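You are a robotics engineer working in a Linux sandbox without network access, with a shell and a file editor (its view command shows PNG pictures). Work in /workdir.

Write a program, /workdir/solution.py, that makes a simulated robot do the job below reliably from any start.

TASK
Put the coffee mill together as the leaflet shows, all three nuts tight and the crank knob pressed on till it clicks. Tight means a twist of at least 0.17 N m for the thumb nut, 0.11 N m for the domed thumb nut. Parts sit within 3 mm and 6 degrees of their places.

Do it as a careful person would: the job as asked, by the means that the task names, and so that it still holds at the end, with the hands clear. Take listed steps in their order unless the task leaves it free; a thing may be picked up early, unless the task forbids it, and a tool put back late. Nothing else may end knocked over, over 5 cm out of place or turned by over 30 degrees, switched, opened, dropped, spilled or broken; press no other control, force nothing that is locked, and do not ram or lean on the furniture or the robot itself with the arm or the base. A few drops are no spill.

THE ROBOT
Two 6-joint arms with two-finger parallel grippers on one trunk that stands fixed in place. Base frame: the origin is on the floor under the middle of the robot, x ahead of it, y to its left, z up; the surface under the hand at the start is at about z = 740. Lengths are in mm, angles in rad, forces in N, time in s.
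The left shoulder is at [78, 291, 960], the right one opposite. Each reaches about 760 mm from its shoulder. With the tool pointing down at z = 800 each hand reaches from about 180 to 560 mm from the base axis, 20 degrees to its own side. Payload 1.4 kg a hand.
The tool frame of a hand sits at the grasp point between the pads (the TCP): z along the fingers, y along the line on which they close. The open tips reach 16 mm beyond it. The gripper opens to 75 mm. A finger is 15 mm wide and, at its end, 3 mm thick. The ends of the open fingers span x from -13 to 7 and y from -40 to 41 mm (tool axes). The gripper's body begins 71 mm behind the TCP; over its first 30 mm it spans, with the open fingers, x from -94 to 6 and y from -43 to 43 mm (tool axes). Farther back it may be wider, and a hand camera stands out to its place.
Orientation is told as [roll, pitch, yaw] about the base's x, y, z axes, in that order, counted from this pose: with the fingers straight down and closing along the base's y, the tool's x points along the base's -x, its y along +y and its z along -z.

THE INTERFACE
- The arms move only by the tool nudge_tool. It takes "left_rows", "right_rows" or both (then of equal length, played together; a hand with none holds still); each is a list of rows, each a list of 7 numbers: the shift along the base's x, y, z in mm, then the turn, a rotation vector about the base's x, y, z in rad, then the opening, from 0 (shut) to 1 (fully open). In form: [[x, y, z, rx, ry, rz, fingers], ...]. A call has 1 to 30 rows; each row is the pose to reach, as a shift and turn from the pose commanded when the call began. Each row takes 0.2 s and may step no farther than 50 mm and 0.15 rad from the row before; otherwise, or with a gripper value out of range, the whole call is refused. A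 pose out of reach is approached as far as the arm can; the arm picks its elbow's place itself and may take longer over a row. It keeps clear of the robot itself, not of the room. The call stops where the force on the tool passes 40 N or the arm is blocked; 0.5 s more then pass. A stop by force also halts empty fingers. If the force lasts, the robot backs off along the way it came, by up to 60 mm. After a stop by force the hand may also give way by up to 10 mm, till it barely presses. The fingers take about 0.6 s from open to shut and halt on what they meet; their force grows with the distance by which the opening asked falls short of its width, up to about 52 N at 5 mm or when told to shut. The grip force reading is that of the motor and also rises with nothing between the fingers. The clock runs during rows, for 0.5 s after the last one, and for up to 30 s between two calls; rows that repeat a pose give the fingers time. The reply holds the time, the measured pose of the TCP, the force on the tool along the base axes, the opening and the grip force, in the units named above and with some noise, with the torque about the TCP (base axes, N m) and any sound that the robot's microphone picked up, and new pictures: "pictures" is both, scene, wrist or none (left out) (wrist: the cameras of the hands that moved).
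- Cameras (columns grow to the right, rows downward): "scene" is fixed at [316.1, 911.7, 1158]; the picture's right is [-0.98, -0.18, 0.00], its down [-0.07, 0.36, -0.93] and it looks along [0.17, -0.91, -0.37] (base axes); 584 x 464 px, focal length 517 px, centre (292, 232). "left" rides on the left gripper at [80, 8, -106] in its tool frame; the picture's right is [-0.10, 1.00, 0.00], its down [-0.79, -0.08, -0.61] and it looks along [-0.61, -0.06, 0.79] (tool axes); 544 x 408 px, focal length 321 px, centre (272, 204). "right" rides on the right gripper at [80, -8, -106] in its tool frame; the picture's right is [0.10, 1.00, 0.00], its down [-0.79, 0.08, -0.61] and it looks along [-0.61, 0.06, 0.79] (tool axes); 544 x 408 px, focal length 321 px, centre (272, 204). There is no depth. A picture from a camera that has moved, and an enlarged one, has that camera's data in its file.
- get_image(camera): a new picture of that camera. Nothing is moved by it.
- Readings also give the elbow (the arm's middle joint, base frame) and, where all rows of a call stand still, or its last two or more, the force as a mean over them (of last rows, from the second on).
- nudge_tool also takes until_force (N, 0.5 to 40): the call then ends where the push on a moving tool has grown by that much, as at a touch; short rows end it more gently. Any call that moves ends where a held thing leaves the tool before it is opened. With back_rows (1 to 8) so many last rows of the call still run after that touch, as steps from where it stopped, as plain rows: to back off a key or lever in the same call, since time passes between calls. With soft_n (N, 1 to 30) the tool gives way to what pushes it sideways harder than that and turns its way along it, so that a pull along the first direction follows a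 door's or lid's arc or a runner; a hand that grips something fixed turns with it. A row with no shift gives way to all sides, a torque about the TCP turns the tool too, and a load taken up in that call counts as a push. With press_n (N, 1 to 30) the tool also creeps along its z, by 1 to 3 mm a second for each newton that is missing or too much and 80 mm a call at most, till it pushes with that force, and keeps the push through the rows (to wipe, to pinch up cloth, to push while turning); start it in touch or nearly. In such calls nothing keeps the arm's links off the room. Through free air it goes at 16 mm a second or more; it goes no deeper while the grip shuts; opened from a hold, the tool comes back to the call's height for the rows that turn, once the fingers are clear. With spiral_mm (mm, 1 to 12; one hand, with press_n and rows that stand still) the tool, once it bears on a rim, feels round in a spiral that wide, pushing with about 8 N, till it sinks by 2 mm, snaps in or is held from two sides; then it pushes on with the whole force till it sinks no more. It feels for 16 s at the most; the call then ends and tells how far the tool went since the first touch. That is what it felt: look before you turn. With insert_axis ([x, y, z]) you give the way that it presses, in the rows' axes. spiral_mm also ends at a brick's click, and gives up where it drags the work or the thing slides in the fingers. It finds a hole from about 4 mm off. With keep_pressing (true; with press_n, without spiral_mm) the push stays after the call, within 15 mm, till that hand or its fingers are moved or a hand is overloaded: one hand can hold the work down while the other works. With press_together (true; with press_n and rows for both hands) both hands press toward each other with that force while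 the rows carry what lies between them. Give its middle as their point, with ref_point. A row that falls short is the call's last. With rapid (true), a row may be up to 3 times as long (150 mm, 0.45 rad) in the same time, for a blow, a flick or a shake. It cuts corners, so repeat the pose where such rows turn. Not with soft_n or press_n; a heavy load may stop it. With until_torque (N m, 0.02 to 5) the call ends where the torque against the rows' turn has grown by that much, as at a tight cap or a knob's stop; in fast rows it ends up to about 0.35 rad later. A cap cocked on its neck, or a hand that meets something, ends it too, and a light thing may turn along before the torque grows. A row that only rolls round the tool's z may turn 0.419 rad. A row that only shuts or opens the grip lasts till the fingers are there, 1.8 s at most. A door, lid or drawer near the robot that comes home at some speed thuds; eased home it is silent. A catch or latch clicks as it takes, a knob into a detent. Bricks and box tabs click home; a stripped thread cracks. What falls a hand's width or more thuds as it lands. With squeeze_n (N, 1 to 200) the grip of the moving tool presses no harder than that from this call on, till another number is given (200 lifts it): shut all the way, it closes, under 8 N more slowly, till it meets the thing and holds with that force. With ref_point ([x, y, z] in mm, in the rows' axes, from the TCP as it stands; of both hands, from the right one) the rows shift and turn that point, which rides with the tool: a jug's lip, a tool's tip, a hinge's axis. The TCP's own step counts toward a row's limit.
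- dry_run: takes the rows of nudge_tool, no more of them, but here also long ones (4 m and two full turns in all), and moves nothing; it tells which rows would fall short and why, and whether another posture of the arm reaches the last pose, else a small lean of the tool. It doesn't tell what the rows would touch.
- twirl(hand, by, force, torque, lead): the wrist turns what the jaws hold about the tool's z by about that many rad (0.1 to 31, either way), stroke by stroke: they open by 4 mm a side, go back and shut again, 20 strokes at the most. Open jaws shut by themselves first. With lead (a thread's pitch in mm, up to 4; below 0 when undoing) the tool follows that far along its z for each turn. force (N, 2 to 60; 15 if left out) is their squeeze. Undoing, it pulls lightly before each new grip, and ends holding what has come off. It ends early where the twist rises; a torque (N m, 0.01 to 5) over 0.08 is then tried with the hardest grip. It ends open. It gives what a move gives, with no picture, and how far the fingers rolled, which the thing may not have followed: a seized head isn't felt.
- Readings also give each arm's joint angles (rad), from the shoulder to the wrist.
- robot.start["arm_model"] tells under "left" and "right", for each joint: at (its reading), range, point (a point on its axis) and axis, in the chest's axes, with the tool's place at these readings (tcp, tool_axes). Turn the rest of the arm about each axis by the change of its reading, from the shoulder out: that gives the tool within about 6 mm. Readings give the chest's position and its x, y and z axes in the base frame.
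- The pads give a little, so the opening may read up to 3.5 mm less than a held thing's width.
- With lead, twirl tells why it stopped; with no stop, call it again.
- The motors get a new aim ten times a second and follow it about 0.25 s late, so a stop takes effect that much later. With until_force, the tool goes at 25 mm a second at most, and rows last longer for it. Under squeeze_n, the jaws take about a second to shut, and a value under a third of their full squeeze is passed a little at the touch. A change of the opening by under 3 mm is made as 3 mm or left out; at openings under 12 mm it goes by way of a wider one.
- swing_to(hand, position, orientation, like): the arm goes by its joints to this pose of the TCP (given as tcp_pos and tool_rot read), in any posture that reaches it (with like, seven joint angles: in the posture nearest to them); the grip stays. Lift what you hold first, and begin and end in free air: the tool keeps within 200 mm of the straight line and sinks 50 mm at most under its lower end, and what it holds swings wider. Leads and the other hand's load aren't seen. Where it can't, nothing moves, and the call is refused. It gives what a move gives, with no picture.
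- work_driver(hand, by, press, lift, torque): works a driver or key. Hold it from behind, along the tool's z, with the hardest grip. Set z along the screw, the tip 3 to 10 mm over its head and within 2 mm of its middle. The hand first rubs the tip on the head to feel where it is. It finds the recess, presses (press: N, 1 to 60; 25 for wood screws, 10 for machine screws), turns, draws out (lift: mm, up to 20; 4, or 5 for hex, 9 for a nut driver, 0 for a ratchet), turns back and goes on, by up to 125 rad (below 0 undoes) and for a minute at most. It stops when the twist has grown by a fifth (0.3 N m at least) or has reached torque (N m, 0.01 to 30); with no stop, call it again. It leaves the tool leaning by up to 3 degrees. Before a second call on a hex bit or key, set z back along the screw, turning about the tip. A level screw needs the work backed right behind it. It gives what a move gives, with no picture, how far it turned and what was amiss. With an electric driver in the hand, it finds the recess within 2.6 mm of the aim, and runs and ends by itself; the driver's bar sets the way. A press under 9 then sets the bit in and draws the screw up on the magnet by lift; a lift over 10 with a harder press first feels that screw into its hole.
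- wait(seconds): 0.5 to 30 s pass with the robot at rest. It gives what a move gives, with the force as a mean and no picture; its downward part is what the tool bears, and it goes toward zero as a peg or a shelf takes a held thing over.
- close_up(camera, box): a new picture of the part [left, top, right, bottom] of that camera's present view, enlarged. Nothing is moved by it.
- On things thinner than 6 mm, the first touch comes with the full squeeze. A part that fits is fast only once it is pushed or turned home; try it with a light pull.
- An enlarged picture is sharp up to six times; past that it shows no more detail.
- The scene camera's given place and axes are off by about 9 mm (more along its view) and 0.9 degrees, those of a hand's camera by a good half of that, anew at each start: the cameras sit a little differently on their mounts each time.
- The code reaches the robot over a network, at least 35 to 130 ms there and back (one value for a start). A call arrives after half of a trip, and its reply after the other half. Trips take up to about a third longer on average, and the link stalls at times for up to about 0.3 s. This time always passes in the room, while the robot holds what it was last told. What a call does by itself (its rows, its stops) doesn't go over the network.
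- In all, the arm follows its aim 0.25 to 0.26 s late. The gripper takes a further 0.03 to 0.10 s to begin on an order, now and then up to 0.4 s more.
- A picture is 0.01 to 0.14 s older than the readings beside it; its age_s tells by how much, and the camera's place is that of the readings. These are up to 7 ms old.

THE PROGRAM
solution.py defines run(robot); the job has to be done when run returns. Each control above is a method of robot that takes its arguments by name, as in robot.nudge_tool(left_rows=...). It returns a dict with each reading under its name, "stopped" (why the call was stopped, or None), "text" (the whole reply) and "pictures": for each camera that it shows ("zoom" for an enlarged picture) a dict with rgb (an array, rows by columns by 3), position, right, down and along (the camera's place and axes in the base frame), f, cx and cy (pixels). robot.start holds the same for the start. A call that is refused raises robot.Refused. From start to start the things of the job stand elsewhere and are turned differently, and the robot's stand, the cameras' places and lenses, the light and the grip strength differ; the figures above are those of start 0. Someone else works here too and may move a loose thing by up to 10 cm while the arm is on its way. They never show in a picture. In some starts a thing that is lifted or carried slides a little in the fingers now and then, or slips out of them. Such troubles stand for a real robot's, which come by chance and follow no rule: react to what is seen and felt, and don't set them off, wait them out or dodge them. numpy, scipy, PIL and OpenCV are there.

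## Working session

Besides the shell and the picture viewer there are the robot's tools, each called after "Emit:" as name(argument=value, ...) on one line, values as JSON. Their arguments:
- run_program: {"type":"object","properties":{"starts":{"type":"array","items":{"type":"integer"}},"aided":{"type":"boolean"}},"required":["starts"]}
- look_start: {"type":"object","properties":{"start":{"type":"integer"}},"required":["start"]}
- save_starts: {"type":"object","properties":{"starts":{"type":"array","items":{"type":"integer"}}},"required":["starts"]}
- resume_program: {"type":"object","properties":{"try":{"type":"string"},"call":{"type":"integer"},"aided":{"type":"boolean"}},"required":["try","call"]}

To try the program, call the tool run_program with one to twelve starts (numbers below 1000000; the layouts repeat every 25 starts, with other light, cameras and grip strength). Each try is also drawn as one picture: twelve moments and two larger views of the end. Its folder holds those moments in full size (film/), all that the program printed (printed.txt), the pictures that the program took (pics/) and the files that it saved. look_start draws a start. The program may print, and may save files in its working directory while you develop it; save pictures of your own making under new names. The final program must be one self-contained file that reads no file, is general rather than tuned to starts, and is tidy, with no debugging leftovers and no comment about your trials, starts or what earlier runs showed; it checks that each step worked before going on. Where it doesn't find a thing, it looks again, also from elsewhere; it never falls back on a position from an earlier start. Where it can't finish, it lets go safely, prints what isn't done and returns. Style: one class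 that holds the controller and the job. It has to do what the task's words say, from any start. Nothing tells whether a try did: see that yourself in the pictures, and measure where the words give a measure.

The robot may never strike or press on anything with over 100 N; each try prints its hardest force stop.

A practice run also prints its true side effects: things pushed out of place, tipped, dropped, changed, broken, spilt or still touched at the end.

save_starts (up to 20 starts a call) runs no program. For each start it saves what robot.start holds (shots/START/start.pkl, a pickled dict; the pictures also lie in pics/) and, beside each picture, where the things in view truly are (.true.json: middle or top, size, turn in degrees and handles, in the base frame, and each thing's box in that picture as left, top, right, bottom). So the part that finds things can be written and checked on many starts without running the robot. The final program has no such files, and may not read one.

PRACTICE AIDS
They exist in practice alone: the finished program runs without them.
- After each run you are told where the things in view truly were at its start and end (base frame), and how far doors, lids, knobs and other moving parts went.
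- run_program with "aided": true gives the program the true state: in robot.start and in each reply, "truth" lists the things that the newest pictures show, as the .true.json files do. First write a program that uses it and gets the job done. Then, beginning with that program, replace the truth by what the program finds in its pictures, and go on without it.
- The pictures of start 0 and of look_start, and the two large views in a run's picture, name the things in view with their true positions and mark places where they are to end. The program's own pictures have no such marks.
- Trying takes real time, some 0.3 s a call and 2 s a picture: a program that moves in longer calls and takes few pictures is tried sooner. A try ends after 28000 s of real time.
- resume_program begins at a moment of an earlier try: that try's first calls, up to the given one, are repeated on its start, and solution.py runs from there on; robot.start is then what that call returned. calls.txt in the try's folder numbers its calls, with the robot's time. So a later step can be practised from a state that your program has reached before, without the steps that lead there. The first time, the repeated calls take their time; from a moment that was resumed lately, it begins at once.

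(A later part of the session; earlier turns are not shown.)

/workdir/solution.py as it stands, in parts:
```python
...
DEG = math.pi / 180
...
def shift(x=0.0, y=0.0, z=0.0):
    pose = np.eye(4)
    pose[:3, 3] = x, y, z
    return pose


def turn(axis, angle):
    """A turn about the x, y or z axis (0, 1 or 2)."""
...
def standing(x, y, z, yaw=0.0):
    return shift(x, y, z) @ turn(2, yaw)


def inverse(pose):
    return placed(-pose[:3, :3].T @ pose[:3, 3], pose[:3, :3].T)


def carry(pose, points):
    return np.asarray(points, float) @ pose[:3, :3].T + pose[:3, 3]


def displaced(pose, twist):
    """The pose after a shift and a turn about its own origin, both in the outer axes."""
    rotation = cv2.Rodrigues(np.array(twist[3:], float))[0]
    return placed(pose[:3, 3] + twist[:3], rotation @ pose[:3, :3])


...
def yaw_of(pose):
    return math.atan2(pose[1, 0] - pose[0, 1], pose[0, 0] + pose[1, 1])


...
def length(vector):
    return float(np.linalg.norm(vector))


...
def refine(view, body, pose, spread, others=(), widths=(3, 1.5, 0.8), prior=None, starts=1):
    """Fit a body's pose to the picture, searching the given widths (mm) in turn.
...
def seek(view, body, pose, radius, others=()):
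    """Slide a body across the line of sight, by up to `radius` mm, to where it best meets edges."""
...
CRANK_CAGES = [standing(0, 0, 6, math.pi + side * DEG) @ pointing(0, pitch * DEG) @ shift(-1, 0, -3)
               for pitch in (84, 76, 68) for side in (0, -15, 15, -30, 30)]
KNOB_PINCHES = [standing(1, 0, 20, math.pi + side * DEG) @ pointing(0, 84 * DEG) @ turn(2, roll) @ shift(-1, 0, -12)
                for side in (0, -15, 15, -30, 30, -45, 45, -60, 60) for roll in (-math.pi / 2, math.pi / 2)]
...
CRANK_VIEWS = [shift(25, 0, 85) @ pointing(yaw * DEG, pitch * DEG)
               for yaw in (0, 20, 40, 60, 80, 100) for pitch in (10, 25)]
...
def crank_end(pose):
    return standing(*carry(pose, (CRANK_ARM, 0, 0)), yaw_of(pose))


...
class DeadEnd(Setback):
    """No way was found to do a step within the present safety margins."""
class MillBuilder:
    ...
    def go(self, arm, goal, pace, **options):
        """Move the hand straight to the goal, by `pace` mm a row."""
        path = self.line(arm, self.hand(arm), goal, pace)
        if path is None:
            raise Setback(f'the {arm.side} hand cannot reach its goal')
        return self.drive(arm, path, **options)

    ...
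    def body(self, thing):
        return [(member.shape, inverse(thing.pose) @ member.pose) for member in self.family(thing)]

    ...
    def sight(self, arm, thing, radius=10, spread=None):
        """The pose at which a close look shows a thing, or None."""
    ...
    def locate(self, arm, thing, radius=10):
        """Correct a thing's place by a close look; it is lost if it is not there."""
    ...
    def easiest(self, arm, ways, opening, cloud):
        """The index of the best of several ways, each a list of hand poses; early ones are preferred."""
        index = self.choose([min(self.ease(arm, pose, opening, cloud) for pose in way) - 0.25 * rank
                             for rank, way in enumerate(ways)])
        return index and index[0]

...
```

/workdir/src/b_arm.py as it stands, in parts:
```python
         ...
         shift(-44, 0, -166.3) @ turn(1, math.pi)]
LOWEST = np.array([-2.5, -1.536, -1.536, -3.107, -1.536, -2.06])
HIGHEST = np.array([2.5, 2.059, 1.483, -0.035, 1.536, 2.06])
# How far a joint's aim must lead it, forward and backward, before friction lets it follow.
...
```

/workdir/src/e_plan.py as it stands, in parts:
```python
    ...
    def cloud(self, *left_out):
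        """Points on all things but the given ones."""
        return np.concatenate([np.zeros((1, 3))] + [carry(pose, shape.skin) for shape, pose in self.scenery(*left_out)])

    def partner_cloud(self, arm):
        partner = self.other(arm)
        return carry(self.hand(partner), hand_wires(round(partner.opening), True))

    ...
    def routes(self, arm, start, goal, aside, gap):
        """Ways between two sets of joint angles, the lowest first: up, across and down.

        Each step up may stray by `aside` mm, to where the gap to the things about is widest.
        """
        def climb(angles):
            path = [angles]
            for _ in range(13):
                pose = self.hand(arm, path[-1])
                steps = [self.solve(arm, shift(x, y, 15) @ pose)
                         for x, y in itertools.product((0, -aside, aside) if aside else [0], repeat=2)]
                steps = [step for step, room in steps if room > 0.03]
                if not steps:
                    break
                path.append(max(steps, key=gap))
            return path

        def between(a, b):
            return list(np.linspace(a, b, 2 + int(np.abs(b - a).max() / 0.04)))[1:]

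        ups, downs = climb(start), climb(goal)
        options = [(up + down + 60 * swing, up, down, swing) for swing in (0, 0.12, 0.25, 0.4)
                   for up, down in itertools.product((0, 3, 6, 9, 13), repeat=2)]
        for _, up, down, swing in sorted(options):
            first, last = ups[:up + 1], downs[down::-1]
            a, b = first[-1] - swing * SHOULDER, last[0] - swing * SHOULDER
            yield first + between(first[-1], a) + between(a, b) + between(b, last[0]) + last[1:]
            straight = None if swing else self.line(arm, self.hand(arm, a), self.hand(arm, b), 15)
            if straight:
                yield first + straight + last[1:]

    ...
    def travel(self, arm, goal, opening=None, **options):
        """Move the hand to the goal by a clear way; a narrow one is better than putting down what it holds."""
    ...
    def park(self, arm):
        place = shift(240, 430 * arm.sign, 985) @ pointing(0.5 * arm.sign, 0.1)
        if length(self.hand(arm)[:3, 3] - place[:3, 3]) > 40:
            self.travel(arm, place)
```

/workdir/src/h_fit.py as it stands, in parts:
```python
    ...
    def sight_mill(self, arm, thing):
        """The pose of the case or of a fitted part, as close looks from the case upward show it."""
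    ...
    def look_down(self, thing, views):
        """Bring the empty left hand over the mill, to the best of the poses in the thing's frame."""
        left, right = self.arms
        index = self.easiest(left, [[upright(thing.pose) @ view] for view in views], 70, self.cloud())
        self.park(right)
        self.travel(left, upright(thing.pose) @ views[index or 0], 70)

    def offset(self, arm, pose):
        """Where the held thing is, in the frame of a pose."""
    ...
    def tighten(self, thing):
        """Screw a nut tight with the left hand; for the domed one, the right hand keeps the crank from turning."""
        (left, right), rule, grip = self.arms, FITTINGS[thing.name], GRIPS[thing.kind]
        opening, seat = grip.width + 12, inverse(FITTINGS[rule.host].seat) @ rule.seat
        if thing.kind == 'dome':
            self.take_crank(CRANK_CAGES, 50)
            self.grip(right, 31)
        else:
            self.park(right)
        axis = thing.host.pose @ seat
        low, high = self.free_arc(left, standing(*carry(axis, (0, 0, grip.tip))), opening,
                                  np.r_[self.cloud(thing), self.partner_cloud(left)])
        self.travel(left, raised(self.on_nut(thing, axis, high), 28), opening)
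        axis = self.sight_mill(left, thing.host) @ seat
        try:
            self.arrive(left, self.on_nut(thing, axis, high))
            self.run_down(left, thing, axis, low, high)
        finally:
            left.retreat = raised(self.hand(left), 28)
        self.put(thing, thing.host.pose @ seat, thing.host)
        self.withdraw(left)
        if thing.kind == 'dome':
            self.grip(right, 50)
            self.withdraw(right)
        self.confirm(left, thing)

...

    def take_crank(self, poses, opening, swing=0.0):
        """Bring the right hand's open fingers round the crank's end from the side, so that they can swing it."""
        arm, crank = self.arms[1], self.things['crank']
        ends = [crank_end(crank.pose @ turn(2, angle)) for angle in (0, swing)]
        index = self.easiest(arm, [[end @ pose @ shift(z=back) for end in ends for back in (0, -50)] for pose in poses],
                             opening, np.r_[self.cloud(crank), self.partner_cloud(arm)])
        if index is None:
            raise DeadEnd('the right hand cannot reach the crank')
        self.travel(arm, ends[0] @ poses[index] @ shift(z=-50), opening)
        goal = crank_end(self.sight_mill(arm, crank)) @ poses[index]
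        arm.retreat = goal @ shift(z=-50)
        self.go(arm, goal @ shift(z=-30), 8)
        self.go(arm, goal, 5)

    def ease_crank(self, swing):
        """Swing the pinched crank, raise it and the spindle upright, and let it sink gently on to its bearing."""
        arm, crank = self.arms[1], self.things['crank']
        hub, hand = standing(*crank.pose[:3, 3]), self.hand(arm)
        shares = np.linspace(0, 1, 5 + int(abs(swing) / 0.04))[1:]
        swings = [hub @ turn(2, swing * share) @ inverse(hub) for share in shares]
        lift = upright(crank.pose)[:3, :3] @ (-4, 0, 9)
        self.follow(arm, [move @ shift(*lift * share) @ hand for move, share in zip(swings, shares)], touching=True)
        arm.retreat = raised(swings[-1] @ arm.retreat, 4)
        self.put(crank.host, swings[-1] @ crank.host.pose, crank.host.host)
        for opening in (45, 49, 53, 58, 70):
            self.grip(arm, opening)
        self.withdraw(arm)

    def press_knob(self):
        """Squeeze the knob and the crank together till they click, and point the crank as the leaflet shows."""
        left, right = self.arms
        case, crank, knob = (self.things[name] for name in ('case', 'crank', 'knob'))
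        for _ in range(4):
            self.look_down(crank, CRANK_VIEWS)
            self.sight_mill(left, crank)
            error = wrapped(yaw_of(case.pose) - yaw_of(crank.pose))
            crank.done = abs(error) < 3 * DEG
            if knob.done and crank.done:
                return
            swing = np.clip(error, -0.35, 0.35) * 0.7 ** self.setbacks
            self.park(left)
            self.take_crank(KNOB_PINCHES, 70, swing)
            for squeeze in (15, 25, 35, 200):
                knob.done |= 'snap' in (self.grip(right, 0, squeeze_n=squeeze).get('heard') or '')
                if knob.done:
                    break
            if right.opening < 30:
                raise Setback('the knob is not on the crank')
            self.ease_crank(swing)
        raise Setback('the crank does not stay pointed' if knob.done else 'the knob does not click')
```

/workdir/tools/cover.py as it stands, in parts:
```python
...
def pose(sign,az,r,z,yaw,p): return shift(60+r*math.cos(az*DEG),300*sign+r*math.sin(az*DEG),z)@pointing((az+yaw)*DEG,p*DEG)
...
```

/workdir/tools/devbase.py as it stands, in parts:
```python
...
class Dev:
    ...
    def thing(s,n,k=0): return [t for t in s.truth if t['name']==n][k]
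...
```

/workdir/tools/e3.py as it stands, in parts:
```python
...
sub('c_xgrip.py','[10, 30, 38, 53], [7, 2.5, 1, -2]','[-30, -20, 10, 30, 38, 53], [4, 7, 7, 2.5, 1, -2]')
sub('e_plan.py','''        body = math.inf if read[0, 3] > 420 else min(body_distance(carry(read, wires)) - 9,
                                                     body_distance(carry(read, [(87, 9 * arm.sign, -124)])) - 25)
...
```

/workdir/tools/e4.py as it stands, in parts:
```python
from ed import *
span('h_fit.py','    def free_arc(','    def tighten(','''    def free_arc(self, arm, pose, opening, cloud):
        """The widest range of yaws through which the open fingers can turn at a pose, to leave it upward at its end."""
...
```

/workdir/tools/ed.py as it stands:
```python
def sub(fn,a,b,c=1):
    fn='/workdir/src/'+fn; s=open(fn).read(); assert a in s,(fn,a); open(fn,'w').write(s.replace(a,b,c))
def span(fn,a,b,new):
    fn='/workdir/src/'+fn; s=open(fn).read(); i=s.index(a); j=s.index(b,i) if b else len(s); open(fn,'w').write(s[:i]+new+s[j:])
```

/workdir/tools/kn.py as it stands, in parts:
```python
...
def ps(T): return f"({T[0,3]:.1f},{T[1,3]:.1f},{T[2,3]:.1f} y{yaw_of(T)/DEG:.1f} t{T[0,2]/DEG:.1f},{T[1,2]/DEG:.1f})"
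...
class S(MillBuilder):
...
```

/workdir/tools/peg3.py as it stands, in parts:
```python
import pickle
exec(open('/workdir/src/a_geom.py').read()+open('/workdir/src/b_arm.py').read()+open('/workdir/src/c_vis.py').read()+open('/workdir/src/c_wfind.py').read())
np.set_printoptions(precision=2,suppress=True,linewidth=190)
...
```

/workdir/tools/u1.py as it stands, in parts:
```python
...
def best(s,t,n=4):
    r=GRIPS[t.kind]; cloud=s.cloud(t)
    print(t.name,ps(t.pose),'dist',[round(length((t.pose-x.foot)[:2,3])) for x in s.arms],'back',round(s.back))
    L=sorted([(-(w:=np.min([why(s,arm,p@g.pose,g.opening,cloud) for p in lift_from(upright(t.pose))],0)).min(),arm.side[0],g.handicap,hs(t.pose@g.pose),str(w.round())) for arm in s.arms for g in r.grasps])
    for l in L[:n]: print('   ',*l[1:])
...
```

```bash
cd /workdir && cat > /tmp/p5.py <<'EOF'
from ed import *
sub('b_arm.py',"""LOWEST = np.array([-2.5, -1.536, -1.536, -3.107, -1.536, -2.06])
HIGHEST = np.array([2.5, 2.059, 1.483, -0.035, 1.536, 2.06])""","""# The joints' ranges; that of the fifth is cut short, as the wrist locks near its ends.
LOWEST = np.array([-2.5, -1.536, -1.536, -3.107, -1.42, -2.06])
HIGHEST = np.array([2.5, 2.059, 1.483, -0.035, 1.42, 2.06])""")
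sub('e_plan.py','''        Each step up may stray by `aside` mm, to where the gap to the things about is widest.
''','''        Each step up may stray by `aside` mm, to where the gap to the things about is widest.
        After the robot's body has barred a way, the order is shuffled.
''')
sub('e_plan.py',"""        options = [(up + down + 60 * swing, up, down, swing) for swing in (0, 0.12, 0.25, 0.4)
                   for up, down in itertools.product((0, 3, 6, 9, 13), repeat=2)]""","""        options = [(up + down + 60 * swing + 2 * self.shyness * self.dice.random(), up, down, swing)
                   for swing in (0, 0.12, 0.25, 0.4) for up, down in itertools.product((0, 3, 6, 9, 13), repeat=2)]""")
span('h_fit.py',"    def take_crank(","    def ease_crank(",'''    def view_crank(self):
        """See from above how the crank points."""
        self.look_down(self.things['crank'], CRANK_VIEWS)
        self.sight_mill(self.arms[0], self.things['crank'])

    def take_crank(self, poses, opening, swing=0.0):
        """Bring the right hand's open fingers round the crank's end from the side, so that they can swing it.

        That hand's camera sees the crank end on, so it is trusted with small corrections only.
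        """
        (left, arm), crank = self.arms, self.things['crank']
        self.park(left)
        ends = [crank_end(crank.pose @ turn(2, angle)) for angle in (0, swing)]
        index = self.easiest(arm, [[end @ pose @ shift(z=back) for end in ends for back in (0, -50)] for pose in poses],
                             opening, np.r_[self.cloud(crank), self.partner_cloud(arm)])
        if index is None:
            raise DeadEnd('the right hand cannot reach the crank')
        self.travel(arm, ends[0] @ poses[index] @ shift(z=-50), opening)
        self.locate(arm, self.things['case'])
        end, seen = crank_end(crank.pose), self.sight(arm, crank, 6)
        if seen is not None and length((crank_end(seen) - end)[:3, 3]) < 9 + 2 * self.setbacks:
            end = standing(*crank_end(seen)[:3, 3], yaw_of(end))
        arm.retreat = end @ poses[index] @ shift(z=-50)
        self.go(arm, end @ poses[index] @ shift(z=-30), 8)
        self.go(arm, end @ poses[index], 5)

''')
sub('h_fit.py',"""        if thing.kind == 'dome':
            self.take_crank(CRANK_CAGES, 50)""","""        if thing.kind == 'dome':
            self.view_crank()
            self.take_crank(CRANK_CAGES, 50)""")
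sub('h_fit.py',"""        left, right = self.arms
        case, crank, knob = (self.things[name] for name in ('case', 'crank', 'knob'))
        for _ in range(4):
            self.look_down(crank, CRANK_VIEWS)
            self.sight_mill(left, crank)
""","""        right = self.arms[1]
        case, crank, knob = (self.things[name] for name in ('case', 'crank', 'knob'))
        for _ in range(4):
            self.view_crank()
""")
sub('h_fit.py',"""            self.park(left)
            self.take_crank(KNOB_PINCHES""","""            self.take_crank(KNOB_PINCHES""")
sub('h_fit.py',"(-4, 0, 9)","(-4, 0, 13)")
sub('h_fit.py',"for opening in (45, 49, 53, 58, 70):","for opening in (45, 50, 55, 59, 63, 67, 75):")
EOF
PYTHONPATH=/workdir/tools python /tmp/p5.py; cat src/[a-z]_*.py > solution.py; cat > tools/kn2.py <<'EOF'
from kn import *
rng=np.random.default_rng(0); best=None
s=S(standing(336.3,131,740,-126*DEG),0); v=s.views[0]; c=s.things['case']
for k in range(14):
    p=displaced(c.pose,np.r_[rng.normal(size=3)*(12,12,6),rng.normal(size=3)*.02]); b=s.body(c)
    f=refine(v,b,seek(v,b,p,25),(15,15,15,.05,.05,.05),(),(6,4,3,2,.8),starts=24)
    if best is None or f.support>best.support: best=f
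print(best.support,ps(best.pose)); I=[]
for yaw in (0,-3,3,-5,5,1):
    s=S(best.pose@standing(*rng.normal(size=3)*2,0),yaw*DEG); s.views=s.views[1:]; cr=s.things['crank']
    p=s.sight(s.arms[0],cr,6); back=inverse(s.v.tool)
    print(yaw,'prior',carry(back,crank_end(cr.pose)[:3,3]),'seen',p is not None and carry(back,crank_end(p)[:3,3])); I+=s.im
cv2.imwrite('/tmp/m.png',cv2.resize(np.vstack([np.hstack(I[:3]),np.hstack(I[3:6])]),None,fx=.7,fy=.7))
EOF
cd tools; python kn2.py
```

```text
0.6792668957617412 (319.8,168.9,752.2 y-124.1 t2.9,-6.3)
   crank 0.83/338 (324.0,146.5,916.2 y-128.1 t-0.5,-10.9)
0 prior [ 2.5 15.9 81.6] seen [ 0.4 17.7 70.5]
   crank 0.84/340 (323.4,146.8,916.6 y-127.7 t-0.6,-11.1)
-3 prior [-0.7 14.4 73.2] seen [ 0.4 17.7 70.5]
   crank 0.49/617 (319.0,150.6,914.5 y-119.7 t-0.0,-10.9)
3 prior [ 8.7 17.8 83.7] seen [ 5.1 19.3 74.6]
   crank 0.84/335 (325.0,145.7,916.1 y-129.0 t-0.5,-11.0)
-5 prior [-3.8 15.4 76.4] seen [ 0.4 17.7 70.5]
   crank 0.51/636 (318.8,151.3,914.2 y-117.6 t-0.0,-10.6)
5 prior [ 7.9 19.7 82.5] seen [ 6.8 19.1 76.4]
   crank 0.83/336 (324.0,146.4,916.3 y-128.2 t-0.5,-11.0)
1 prior [ 3.3 15.  82.4] seen [ 0.4 17.7 70.5]
```

View /tmp/m.png

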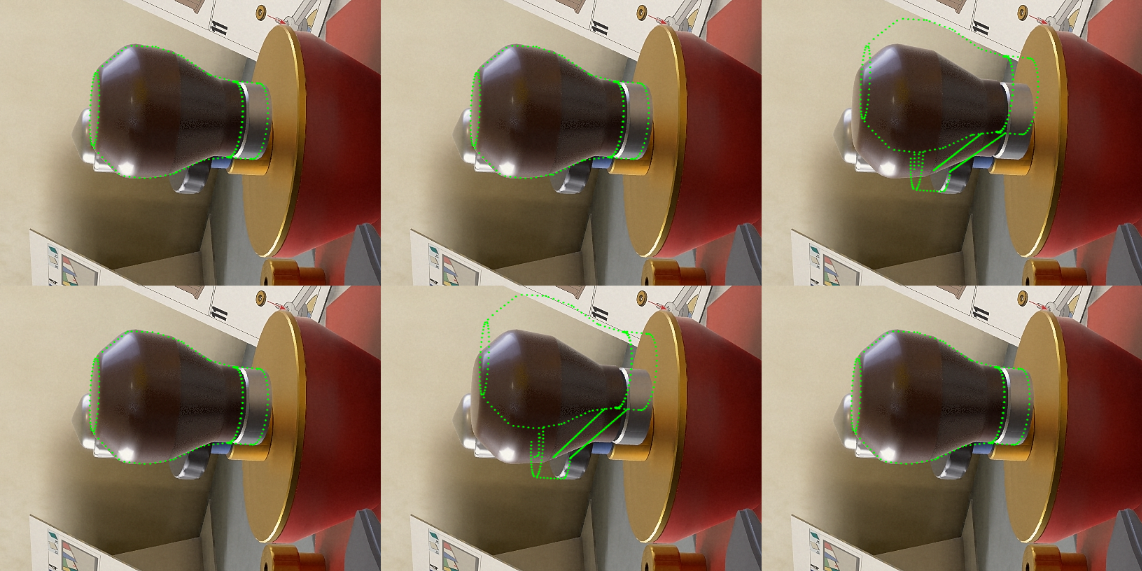

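```bash
cd /workdir; ls; wc -l src/*.py; grep -n "def take_crank" -A75 src/h_fit.py
```

```text
exp
old
pics
runs
shots
solution.py
src
start0
tools
viz
   277 src/a_geom.py
   167 src/b_arm.py
   227 src/c_vis.py
   189 src/c_wfind.py
   154 src/c_xgrip.py
   220 src/d_core.py
   135 src/dev.py
   130 src/e_plan.py
   307 src/f_find.py
   428 src/g_carry.py
   415 src/h_fit.py
    99 src/i_job.py
  2748 total
361:    def take_crank(self, poses, opening, swing=0.0):
362-        """Bring the right hand's open fingers round the crank's end from the side, so that they can swing it.
363-
364-        That hand's camera sees the crank end on, so it is trusted with small corrections only.
365-        """
366-        (left, arm), crank = self.arms, self.things['crank']
367-        self.park(left)
368-        ends = [crank_end(crank.pose @ turn(2, angle)) for angle in (0, swing)]
369-        index = self.easiest(arm, [[end @ pose @ shift(z=back) for end in ends for back in (0, -50)] for pose in poses],
370-                             opening, np.r_[self.cloud(crank), self.partner_cloud(arm)])
371-        if index is None:
372-            raise DeadEnd('the right hand cannot reach the crank')
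373-        self.travel(arm, ends[0] @ poses[index] @ shift(z=-50), opening)
374-        self.locate(arm, self.things['case'])
375-        end, seen = crank_end(crank.pose), self.sight(arm, crank, 6)
376-        if seen is not None and length((crank_end(seen) - end)[:3, 3]) < 9 + 2 * self.setbacks:
377-            end = standing(*crank_end(seen)[:3, 3], yaw_of(end))
378-        arm.retreat = end @ poses[index] @ shift(z=-50)
379-        self.go(arm, end @ poses[index] @ shift(z=-30), 8)
380-        self.go(arm, end @ poses[index], 5)
381-
382-    def ease_crank(self, swing):
383-        """Swing the pinched crank, raise it and the spindle upright, and let it sink gently on to its bearing."""
384-        arm, crank = self.arms[1], self.things['crank']
385-        hub, hand = standing(*crank.pose[:3, 3]), self.hand(arm)
386-        shares = np.linspace(0, 1, 5 + int(abs(swing) / 0.04))[1:]
387-        swings = [hub @ turn(2, swing * share) @ inverse(hub) for share in shares]
388-        lift = upright(crank.pose)[:3, :3] @ (-4, 0, 13)
389-        self.follow(arm, [move @ shift(*lift * share) @ hand for move, share in zip(swings, shares)], touching=True)
390-        arm.retreat = raised(swings[-1] @ arm.retreat, 4)
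391-        self.put(crank.host, swings[-1] @ crank.host.pose, crank.host.host)
392-        for opening in (45, 50, 55, 59, 63, 67, 75):
393-            self.grip(arm, opening)
394-        self.withdraw(arm)
395-
396-    def press_knob(self):
397-        """Squeeze the knob and the crank together till they click, and point the crank as the leaflet shows."""
398-        right = self.arms[1]
399-        case, crank, knob = (self.things[name] for name in ('case', 'crank', 'knob'))
400-        for _ in range(4):
401-            self.view_crank()
402-            error = wrapped(yaw_of(case.pose) - yaw_of(crank.pose))
403-            crank.done = abs(error) < 3 * DEG
404-            if knob.done and crank.done:
405-                return
406-            swing = np.clip(error, -0.35, 0.35) * 0.7 ** self.setbacks
407-            self.take_crank(KNOB_PINCHES, 70, swing)
408-            for squeeze in (15, 25, 35, 200):
409-                knob.done |= 'snap' in (self.grip(right, 0, squeeze_n=squeeze).get('heard') or '')
410-                if knob.done:
411-                    break
412-            if right.opening < 30:
413-                raise Setback('the knob is not on the crank')
414-            self.ease_crank(swing)
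415-        raise Setback('the crank does not stay pointed' if knob.done else 'the knob does not click')
```

```bash
cd /workdir; cat src/d_core.py src/c_vis.py; cat tools/kn2.py
```

```text
# ---------------------------------------------------------------- the controller and the job

class Setback(Exception):
    """A step did not work out."""


class DeadEnd(Setback):
    """No way was found to do a step within the present safety margins."""


class MillBuilder:
    def __init__(self, robot):
        self.robot = robot
        self.arms = [self.make_arm(side, sign) for side, sign in (('left', 1), ('right', -1))]
        self.things = {}
        self.seen = []
        self.bench = None
        self.back = math.inf
        self.sites = {}
        self.disturbed = False
        self.setbacks = 0
        self.shyness = 0.0
        self.caution = 1.0
        self.dice = np.random.default_rng(0)
        self.take_readings(robot.start)
        for arm in self.arms:
            arm.aim = arm.readings.copy()
            arm.asked = arm.opening

    def make_arm(self, side, sign):
        start = self.robot.start
        foot = np.add(start['arm_model'][side]['point'][0], start['chest position'])
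        return Record(side=side, sign=sign, foot=shift(foot[0], foot[1], start['chest position'][2]),
                      mount=inverse(tool_pose(start, side)) @ camera_pose(start['pictures'][side]),
                      calibration=CALIBRATION_MEAN.copy(), push=np.zeros(6), doubt=np.full(6, 0.002 ** 2), fingers=None,
                      weight=0.0, sag=np.zeros(6), held=None, grasp=None, grip=None, origin=None, retreat=None)

    # ------------------------------------------------------------ talking to the robot

    def call(self, control, **arguments):
        try:
            reply = getattr(self.robot, control)(**arguments)
        except self.robot.Refused as refusal:
            raise Setback(f'{control} was refused: {refusal}') from None
        self.take_readings(reply)
        return reply

    def take_readings(self, reply):
        for arm in self.arms:
            if f'{arm.side}_tcp_pos' in reply:
                arm.readings = joint_angles(arm.foot, tool_pose(reply, arm.side))[0]
                arm.opening = reply[f'{arm.side}_opening']
                arm.twist = reply[f'{arm.side}_wrist_torque'][2]

    def angles(self, arm):
        return link_angles(arm, arm.readings, arm.push)

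    def hand(self, arm, angles=None):
        """The hand's true pose, as far as the calibration knows it."""
        return joint_frames(true_foot(arm), self.angles(arm) if angles is None else angles)[-1]

    def solve(self, arm, pose):
        return joint_angles(true_foot(arm), pose, arm.calibration[5:11])

    def other(self, arm):
        return self.arms[arm is self.arms[0]]

    # ------------------------------------------------------------ moving

    def drive(self, arm, path, opening=None, touching=False, rest=1, **options):
        """Lead the links through a list of joint angles, allowing for friction and backlash."""
        opening = arm.asked if opening is None else opening
        last, aim, aims = self.angles(arm), arm.aim, []
        origin, push, way = arm.readings.copy(), arm.push.copy(), np.zeros(6)
        expected, pace = arm.readings, 0.0
        for target in path:
            moving = np.abs(target - last) > 2e-4
            back = moving & (np.sign(target - last) == -way)
            origin[back], push[back] = expected[back], way[back]
            way = np.where(moving, np.sign(target - last), way)
            pace = max(0.6 * pace, np.abs(target - last).max())
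            last = np.where(moving, target, last)
            expected = np.where(moving, target - arm.calibration[5:11] + way * PLAY, expected)
            aim = np.where(moving, expected + joint_leads(target, way), aim)
            aims.append(aim)
        reply = self.send(arm, aims + [aim] * rest, opening, **options)
        moved = arm.readings - origin
        arm.push = np.clip(push + moved / np.maximum(PLAY, 1e-4), -1, 1)
        arm.doubt = arm.doubt + 0.0005 ** 2 + (0.004 * min(1, np.abs(moved[1:5]).max())) ** 2
        if not touching:
            gain = (np.abs(moved) > 0.006) * arm.doubt / (arm.doubt + (0.003 + 0.1 * pace) ** 2)
            arm.aim, arm.doubt = arm.aim + gain * (arm.readings - expected), arm.doubt * (1 - gain)
        return reply

    def sag(self, arm, aim):
        """How far the weight that the hand bears bends each joint."""
        frames = joint_frames(arm.foot, aim)
        middle = carry(frames[-1] @ arm.grasp, arm.held.shape.middle) if arm.held else np.zeros(3)
        return arm.weight * joint_effects(frames, middle)[2] / STIFFNESS

    def send(self, arm, aims, opening, **options):
        """Command joint aims, with the sag made up for, in rows and calls of a length that the robot takes."""
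        commands, stride = [arm.aim + arm.sag], 3 if options.get('rapid') else 1
        for aim in aims:
            last, goal = commands[-1], aim + self.sag(arm, aim)
            step = twist_between(joint_frames(arm.foot, last)[-1], joint_frames(arm.foot, goal)[-1])
            count = 1 + int(max(length(step[:3]) / 46, length(step[3:]) / 0.14) / stride)
            commands += list(np.linspace(last, goal, count + 1)[1:])
        for first in range(0, len(commands) - 1, 30):
            start, *poses = [joint_frames(arm.foot, command)[-1] for command in commands[first:first + 31]]
            rows = [twist_between(start, pose).tolist() + [float(min(opening / 75, 1))] for pose in poses]
            reply = self.call('nudge_tool', **{f'{arm.side}_rows': rows}, **options)
            arm.sag, arm.asked = self.sag(arm, aims[-1]), opening
            arm.aim = commands[first + len(rows)] - arm.sag
            if reply['stopped'] or 'out of reach' in reply['text'] or 'would meet' in reply['text']:
                arm.aim, arm.doubt = arm.readings - arm.sag, arm.doubt + 0.015 ** 2
                self.shyness += 9 * ("the robot's body" in reply['text'])
                if reply['stopped'] or len(aims) > 1:
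                    raise Setback(reply['stopped'] or f'the {arm.side} arm fell short')
        return reply

    def bear(self, arm, weight):
        """Take up or give up a weight; the aim is less sure after that."""
        change, arm.weight = abs(weight - arm.weight), weight
        arm.doubt = arm.doubt + (0.002 + 0.001 * change) ** 2
        self.send(arm, [arm.aim] * (3 if change > 2 else 1), arm.asked)

    def line(self, arm, start, end, pace):
        """Joint angles along the straight way between two poses of the hand, or None if out of reach."""
        twist = twist_between(start, end)
        count = 1 + int(max(length(twist[:3]) / pace, length(twist[3:]) / 0.1))
        solved = [self.solve(arm, displaced(start, twist * (i + 1) / count)) for i in range(count)]
        return [angles for angles, _ in solved] if min(room for _, room in solved) > -0.01 else None

    def go(self, arm, goal, pace, **options):
        """Move the hand straight to the goal, by `pace` mm a row."""
        path = self.line(arm, self.hand(arm), goal, pace)
        if path is None:
            raise Setback(f'the {arm.side} hand cannot reach its goal')
        return self.drive(arm, path, **options)

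    def arrive(self, arm, goal):
        """Go slowly down to a goal nearby; the shoulder alone makes up for what friction leaves of the way."""
        aim = goal
        for trial in range(4):
            self.go(arm, aim, 4)
            for _ in range(2):
                above = (self.hand(arm) - goal)[2, 3]
                if above > 2:
                    step = min(above, 8) / length((goal - arm.foot)[:2, 3])
                    self.send(arm, [arm.aim + step * SHOULDER] * 2, arm.asked)
            miss = (goal - self.hand(arm))[:3, 3]
            if max(abs(miss[2]) / 2.5, length(miss[:2]) / 3) < 1 + 0.3 * trial:
                return
            aim = shift(*0.5 * miss) @ aim
            self.go(arm, raised(aim, 15), 6)
        raise Setback(f'the {arm.side} hand does not get to its goal')

    def follow(self, arm, poses, **options):
        solved = [self.solve(arm, pose) for pose in poses]
        if min(room for _, room in solved) < -0.01:
            raise Setback(f'the {arm.side} hand cannot reach its goal')
        return self.drive(arm, [angles for angles, _ in solved], **options)

    def grip(self, arm, opening, **options):
        return self.send(arm, [arm.aim], opening, **options)

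    # ------------------------------------------------------------ what is known of the things

    def add(self, name, pose):
        kind = name.split()[-1]
        self.things[name] = Record(name=name, kind=kind, shape=SHAPES[kind], pose=pose, host=None, seat=None,
                                   lost=False, handled=False, fitted=False, done=False, turned=0.0, decoys=[])
        return self.things[name]

    def put(self, thing, pose, host=None):
        """Note where a thing is, and on what; whatever rides on it goes along."""
        thing.pose, thing.host = pose, host
        thing.seat = inverse(host.pose) @ pose if host else None
        for rider in self.things.values():
            if rider.host is thing:
                self.put(rider, pose @ rider.seat, thing)

    def lose(self, thing):
        if thing.host and thing.host.kind == 'block':
            thing.host.lost = True
        thing.lost = self.disturbed = True
        thing.fitted = False
        thing.decoys.append(thing.pose[:2, 3].copy())
        self.put(thing, thing.pose)

    def doubts(self, thing, pose):
        """How often a thing has been missed at this place."""
        return sum(length(pose[:2, 3] - decoy) < 12 for decoy in thing.decoys)

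    def parts(self):
        return [self.things[name] for name in FITTINGS]

    def family(self, thing):
        """The thing and all that rides on it."""
        return [thing] + [member for rider in self.things.values() if rider.host is thing
                          for member in self.family(rider)]

    def body(self, thing):
        return [(member.shape, inverse(thing.pose) @ member.pose) for member in self.family(thing)]

    def scenery(self, *left_out):
        """The (shape, pose) of everything but the families of the given things."""
        for arm in self.arms:
            if arm.held:
                self.put(arm.held, self.hand(arm) @ arm.grasp)
        names = {member.name for thing in left_out for member in self.family(thing)}
        return [(thing.shape, thing.pose) for thing in self.things.values() if thing.name not in names]

    def loose(self):
        """The things that stand on the table by themselves."""
        return [thing for thing in self.things.values()
                if thing.host is None and not any(arm.held is thing for arm in self.arms)]
# ---------------------------------------------------------------- pictures

MARCH = np.r_[0.6, 1.2, 2, np.arange(3, 230, 2.5)]
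FINGER_WIRE = np.array([(7.7, 2, 15.3), (7.7, 7.4, -12.7), (7.9, 22.4, -49.2), (8, 0, 15),
                        (-5.5, 0, 13.3), (-45.6, 1.8, -33.4)])


def make_view(picture, camera, tool, opening):
    """A hand camera's picture, with the poses of the camera and of the hand that hides part of it."""
    rgb = np.asarray(picture['rgb'])
    image = cv2.GaussianBlur(np.sqrt(rgb.astype(np.float32) * 255 + 400), (0, 0), 0.7)
    return Record(rgb=rgb, image=image, f=picture['f'], centre=np.array([picture['cx'], picture['cy']]),
                  size=np.array(rgb.shape[1::-1]), camera=camera, tool=tool, opening=opening,
                  hulls=hand_hulls(round(opening))[:-1], field=None, tints=None)


def project(view, points):
    local = carry(inverse(view.camera), points)
    return local[..., :2] / np.maximum(local[..., 2:], 1) * view.f + view.centre


def sight_lines(view, pixels):
    flat = (np.asarray(pixels, float) - view.centre) / view.f
    return np.concatenate([flat, np.ones(flat.shape[:-1] + (1,))], -1) @ view.camera[:3, :3].T


def on_level(view, pixels, z):
    lines = sight_lines(view, pixels)
    return view.camera[:3, 3] + lines * ((z - view.camera[2, 3]) / np.minimum(lines[..., 2:], -1e-3))


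def sample(image, pixels):
    pixels = (pixels - 0.5).astype(np.float32)
    return cv2.remap(image, pixels[..., 0], pixels[..., 1], cv2.INTER_LINEAR, borderMode=cv2.BORDER_REPLICATE)


def behind_shape(shape, pose, points, eye):
    back = inverse(pose)
    points = carry(back, points)
    lines = carry(back, eye) - points
    ranges = np.linalg.norm(lines, axis=1)
    lines /= ranges[:, None]
    along = ((shape.middle - points) * lines).sum(1)
    miss = np.linalg.norm(points + lines * along[:, None] - shape.middle, axis=1)
    hidden = (miss < shape.reach) & (along > -shape.reach)
    if hidden.any():
        steps = np.maximum(along[hidden] - shape.reach, 0)[:, None] + MARCH[MARCH < 2 * shape.reach]
        steps = np.minimum(steps, ranges[hidden, None])
        hidden[hidden] = filled(shape, points[hidden, None] + lines[hidden, None] * steps[..., None]).any(1)
    return hidden


def in_sight(view, points, blockers):
    """Which points show in the picture, past the robot and the (shape, pose) pairs."""
    pixels = project(view, points)
    eye, back = view.camera[:3, 3], inverse(view.tool)
    seen = ((pixels > 3) & (pixels < view.size - 3)).all(1) & ~behind_platform(points, eye)
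    seen[seen] = ~behind_hulls(view.hulls, carry(back, points[seen]), carry(back, eye), 0.7)
    for shape, pose in blockers:
        seen[seen] = ~behind_shape(shape, pose, points[seen], eye)
    return seen


def edge_normals(view, points, directions):
    """Where edge points lie in the picture, the edges' normals there, and the pixels per mm along them."""
    pixels = project(view, points)
    along = (project(view, points + 0.05 * directions) - pixels) / 0.05
    stretch = np.linalg.norm(along, axis=1) + 1e-9
    return pixels, np.c_[-along[:, 1], along[:, 0]] / stretch[:, None], stretch


def alone(shape):
    return [(shape, np.eye(4))]


def outline(view, body, pose, others=(), spacing=4.0):
    """The edge points that should show of a body, a list of (shape, pose within the body) pairs."""
    eye = view.camera[:3, 3]
    parts = [(shape, pose @ place) for shape, place in body]
    scale = view.f / min(length(carry(place, shape.middle) - eye) for shape, place in parts)
    points, directions = [], []
    for shape, place in parts:
        local = shape_edges(shape, carry(inverse(place), eye), spacing / scale)
        points.append(carry(place, local[0]))
        directions.append(local[1] @ place[:3, :3].T)
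    points = np.concatenate(points)
    pixels, normals, stretch = edge_normals(view, points, np.concatenate(directions))
    seen = stretch > 0.2 * scale
    seen[seen] = in_sight(view, points[seen], [*parts, *others])
    return Record(points=points[seen], pixels=pixels[seen], normals=normals[seen], scale=scale)


def edges_across(view, pixels, normals, width):
    """The three strongest edges within `width` pixels along each normal: offsets and strengths."""
    steps = np.arange(-width - 2, width + 3)
    line = pixels[:, None] + normals[:, None] * steps[:, None]
    aside = np.c_[normals[:, 1], -normals[:, 0]][:, None]
    profile = sum(sample(view.image, line + k * aside) for k in (-1.5, 0, 1.5)) / 3
    slope = np.linalg.norm(profile[:, 2:] - profile[:, :-2], axis=2) / 2
    before, here, after = slope[:, :-2], slope[:, 1:-1], slope[:, 2:]
    strength = np.where((here > before) & (here >= after), here, 0)
    offset = steps[2:-2] + 0.5 * (before - after) / np.minimum(before - 2 * here + after, -1e-6) * (strength > 0)
    best = np.argsort(-strength, 1)[:, :3]
    return np.take_along_axis(offset, best, 1), np.take_along_axis(strength, best, 1)


def pixel_effects(view, points, pixels, normals, origin):
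    """How far each edge point moves along its normal for a twist about the origin."""
    depth = carry(inverse(view.camera), points)[:, 2:]
    slant = -((pixels - view.centre) / view.f * normals).sum(1)
    push = np.c_[normals, slant] * view.f / depth @ view.camera[:3, :3].T
    return np.c_[push, np.cross(points - origin, push)]


def match_edges(effects, offsets, strengths, stiffness, pull, width, blur, starts=1):
    """The twist that best lays the edge points on edges, against a spring that holds the prior.

    Edges that run side by side are easily mistaken for each other; more starts guard against that.
    """
    leeway = np.linalg.inv(effects.T @ effects / len(effects) / (0.16 * width) ** 2 + stiffness)
    twists = np.random.default_rng(0).normal(size=(starts, 6)) @ np.linalg.cholesky(leeway).T
    twists[0] = 0
    quality, rows = np.clip((strengths - 1) / 8, 0, 1) ** 0.7, np.arange(len(effects))
    spreads = (np.geomspace(max(width * 0.6, blur), max(width * 0.25, blur), 7) if starts == 1
               else np.geomspace(max(width * 0.3, blur), 1.3 * blur, 10))
    for spread in spreads:
        fitness = quality / (1 + ((offsets - (twists @ effects.T)[..., None]) / spread) ** 2) ** 2
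        best = fitness.argmax(2)
        weights = np.take_along_axis(fitness, best[..., None], 2)[..., 0] / (2 * blur) ** 2
        information = (effects.T * weights[:, None]) @ effects
        forces = (weights * offsets[rows, best]) @ effects + pull
        twists = np.linalg.solve(information + stiffness, forces[..., None])[..., 0]
    index = (weights.sum(1) * (2 * blur) ** 2 - (twists * (twists @ stiffness - 2 * pull)).sum(1)).argmax()
    hits = (np.abs(offsets - (effects @ twists[index])[:, None]) < 1.6 * blur) & (strengths > 2)
    return twists[index], information[index], hits.any(1)


def refine(view, body, pose, spread, others=(), widths=(3, 1.5, 0.8), prior=None, starts=1):
    """Fit a body's pose to the picture, searching the given widths (mm) in turn.

    spread is the doubt, in the prior pose's own axes, of its three shifts and three turns.
    """
    prior = pose if prior is None else prior
    axes = both_axes(prior[:3, :3])
    stiffness = axes @ np.diag(np.array(spread, float) ** -2) @ axes.T
    for width in widths:
        edge = outline(view, body, pose, others)
        if len(edge.points) < 10:
            return Record(pose=pose, support=0.0, count=0, information=np.zeros((6, 6)))
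        pixels, blur = max(2, round(width * edge.scale)), max(0.75, 0.22 * edge.scale)
        twist, information, hits = match_edges(
            pixel_effects(view, edge.points, edge.pixels, edge.normals, pose[:3, 3]),
            *edges_across(view, edge.pixels, edge.normals, pixels), stiffness, stiffness @ twist_between(pose, prior),
            pixels, blur, starts if width > 1 else 1)
        pose = displaced(pose, twist)
    return Record(pose=pose, support=hits.mean(), count=len(hits), information=information)


def edge_field(image, blur):
    """Edge direction at each pixel as a double angle, of length near one at any clear edge."""
    dx, dy = cv2.Sobel(image, cv2.CV_32F, 1, 0) / 8, cv2.Sobel(image, cv2.CV_32F, 0, 1) / 8
    cos, sin = (dx * dx - dy * dy).sum(2), (2 * dx * dy).sum(2)
    return cv2.GaussianBlur(np.dstack([cos, sin]) / (np.hypot(cos, sin) + 12)[..., None], (0, 0), blur)


def doubled(normals):
    return np.c_[normals[:, 0] ** 2 - normals[:, 1] ** 2, 2 * normals[:, 0] * normals[:, 1]]


def seek(view, body, pose, radius, others=()):
    """Slide a body across the line of sight, by up to `radius` mm, to where it best meets edges."""
    edge = outline(view, body, pose, others)
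    if len(edge.points) < 10:
        return pose
    if view.field is None:
        view.field = edge_field(view.image, max(1.2, 0.4 * edge.scale))
    reach = int(radius * edge.scale) + 1
    field = np.pad(view.field, ((reach, reach), (reach, reach), (0, 0)))
    score = np.zeros((2 * reach + 1, 2 * reach + 1), np.float32)
    for (u, v), direction in zip(edge.pixels.astype(int), doubled(edge.normals).astype(np.float32)):
        score += field[v:v + 2 * reach + 1, u:u + 2 * reach + 1] @ direction
    step = np.array(cv2.minMaxLoc(score)[3]) - reach
    depth = carry(inverse(view.camera), edge.points)[:, 2].mean()
    return shift(*view.camera[:3, :2] @ step * depth / view.f) @ pose


def finger_edges(opening, camera_y):
    """Points on the fingers' edges that the hand's own camera sees, with their directions."""
    found = []
    for side in (-1, 1):
        wire = FINGER_WIRE * (1, side, 1) + (0, side * opening / 2, 0)
        runs = [(0, 1), (1, 2)] + [(3, 4), (4, 5)] * int(side * camera_y < opening / 2 - 6)
        found += [segment(0.93 * wire[a] + 0.07 * wire[b], 0.13 * wire[a] + 0.87 * wire[b], 1.5) for a, b in runs]
    return np.concatenate([f[0] for f in found]), np.concatenate([f[1] for f in found])


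def fit_mount(views, mount):
    """Where the camera sits on the hand, from pictures of its fingers at several openings."""
    views = [copy.copy(view) for view in views]
    wires = [finger_edges(view.opening, mount[1, 3]) for view in views]
    grid = np.stack(np.meshgrid(*[np.arange(-14, 14.1, 1.0)] * 3), -1).reshape(-1, 3)
    score = -(grid ** 2).sum(1) / 100
    for view, (points, directions) in zip(views, wires):
        view.camera = mount
        normals = edge_normals(view, points[::2], directions[::2])[1]
        seen = sample(edge_field(view.image, 1.2), project(view, points[::2] - grid[:, None]))
        score += (seen * doubled(normals)).sum((1, 2))
    twist = np.r_[grid[score.argmax()], 0, 0, 0]
    stiffness = np.diag(CALIBRATION_SPREAD[11:] ** -2)
    for width in (4, 3, 2, 2):
        parts = []
        for view, (points, directions) in zip(views, wires):
            view.camera = displaced(mount, twist)
            pixels, normals, _ = edge_normals(view, points, directions)
            parts.append((-pixel_effects(view, points, pixels, normals, view.camera[:3, 3]),
                          *edges_across(view, pixels, normals, width)))
        step, information, hits = match_edges(*map(np.concatenate, zip(*parts)), stiffness, -stiffness @ twist,
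                                              width, 0.75)
        twist = twist + step
    return Record(twist=twist, information=information, support=hits.mean())


def loosened(information, spread):
    """The information that is left of a fit when errors of this size come on top."""
    return np.linalg.solve(np.eye(6) + information @ np.diag(np.square(spread)), information)


from kn import *
rng=np.random.default_rng(0); best=None
s=S(standing(336.3,131,740,-126*DEG),0); v=s.views[0]; c=s.things['case']
for k in range(14):
    p=displaced(c.pose,np.r_[rng.normal(size=3)*(12,12,6),rng.normal(size=3)*.02]); b=s.body(c)
    f=refine(v,b,seek(v,b,p,25),(15,15,15,.05,.05,.05),(),(6,4,3,2,.8),starts=24)
    if best is None or f.support>best.support: best=f
print(best.support,ps(best.pose)); I=[]
for yaw in (0,-3,3,-5,5,1):
    s=S(best.pose@standing(*rng.normal(size=3)*2,0),yaw*DEG); s.views=s.views[1:]; cr=s.things['crank']
    p=s.sight(s.arms[0],cr,6); back=inverse(s.v.tool)
    print(yaw,'prior',carry(back,crank_end(cr.pose)[:3,3]),'seen',p is not None and carry(back,crank_end(p)[:3,3])); I+=s.im
cv2.imwrite('/tmp/m.png',cv2.resize(np.vstack([np.hstack(I[:3]),np.hstack(I[3:6])]),None,fx=.7,fy=.7))
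```

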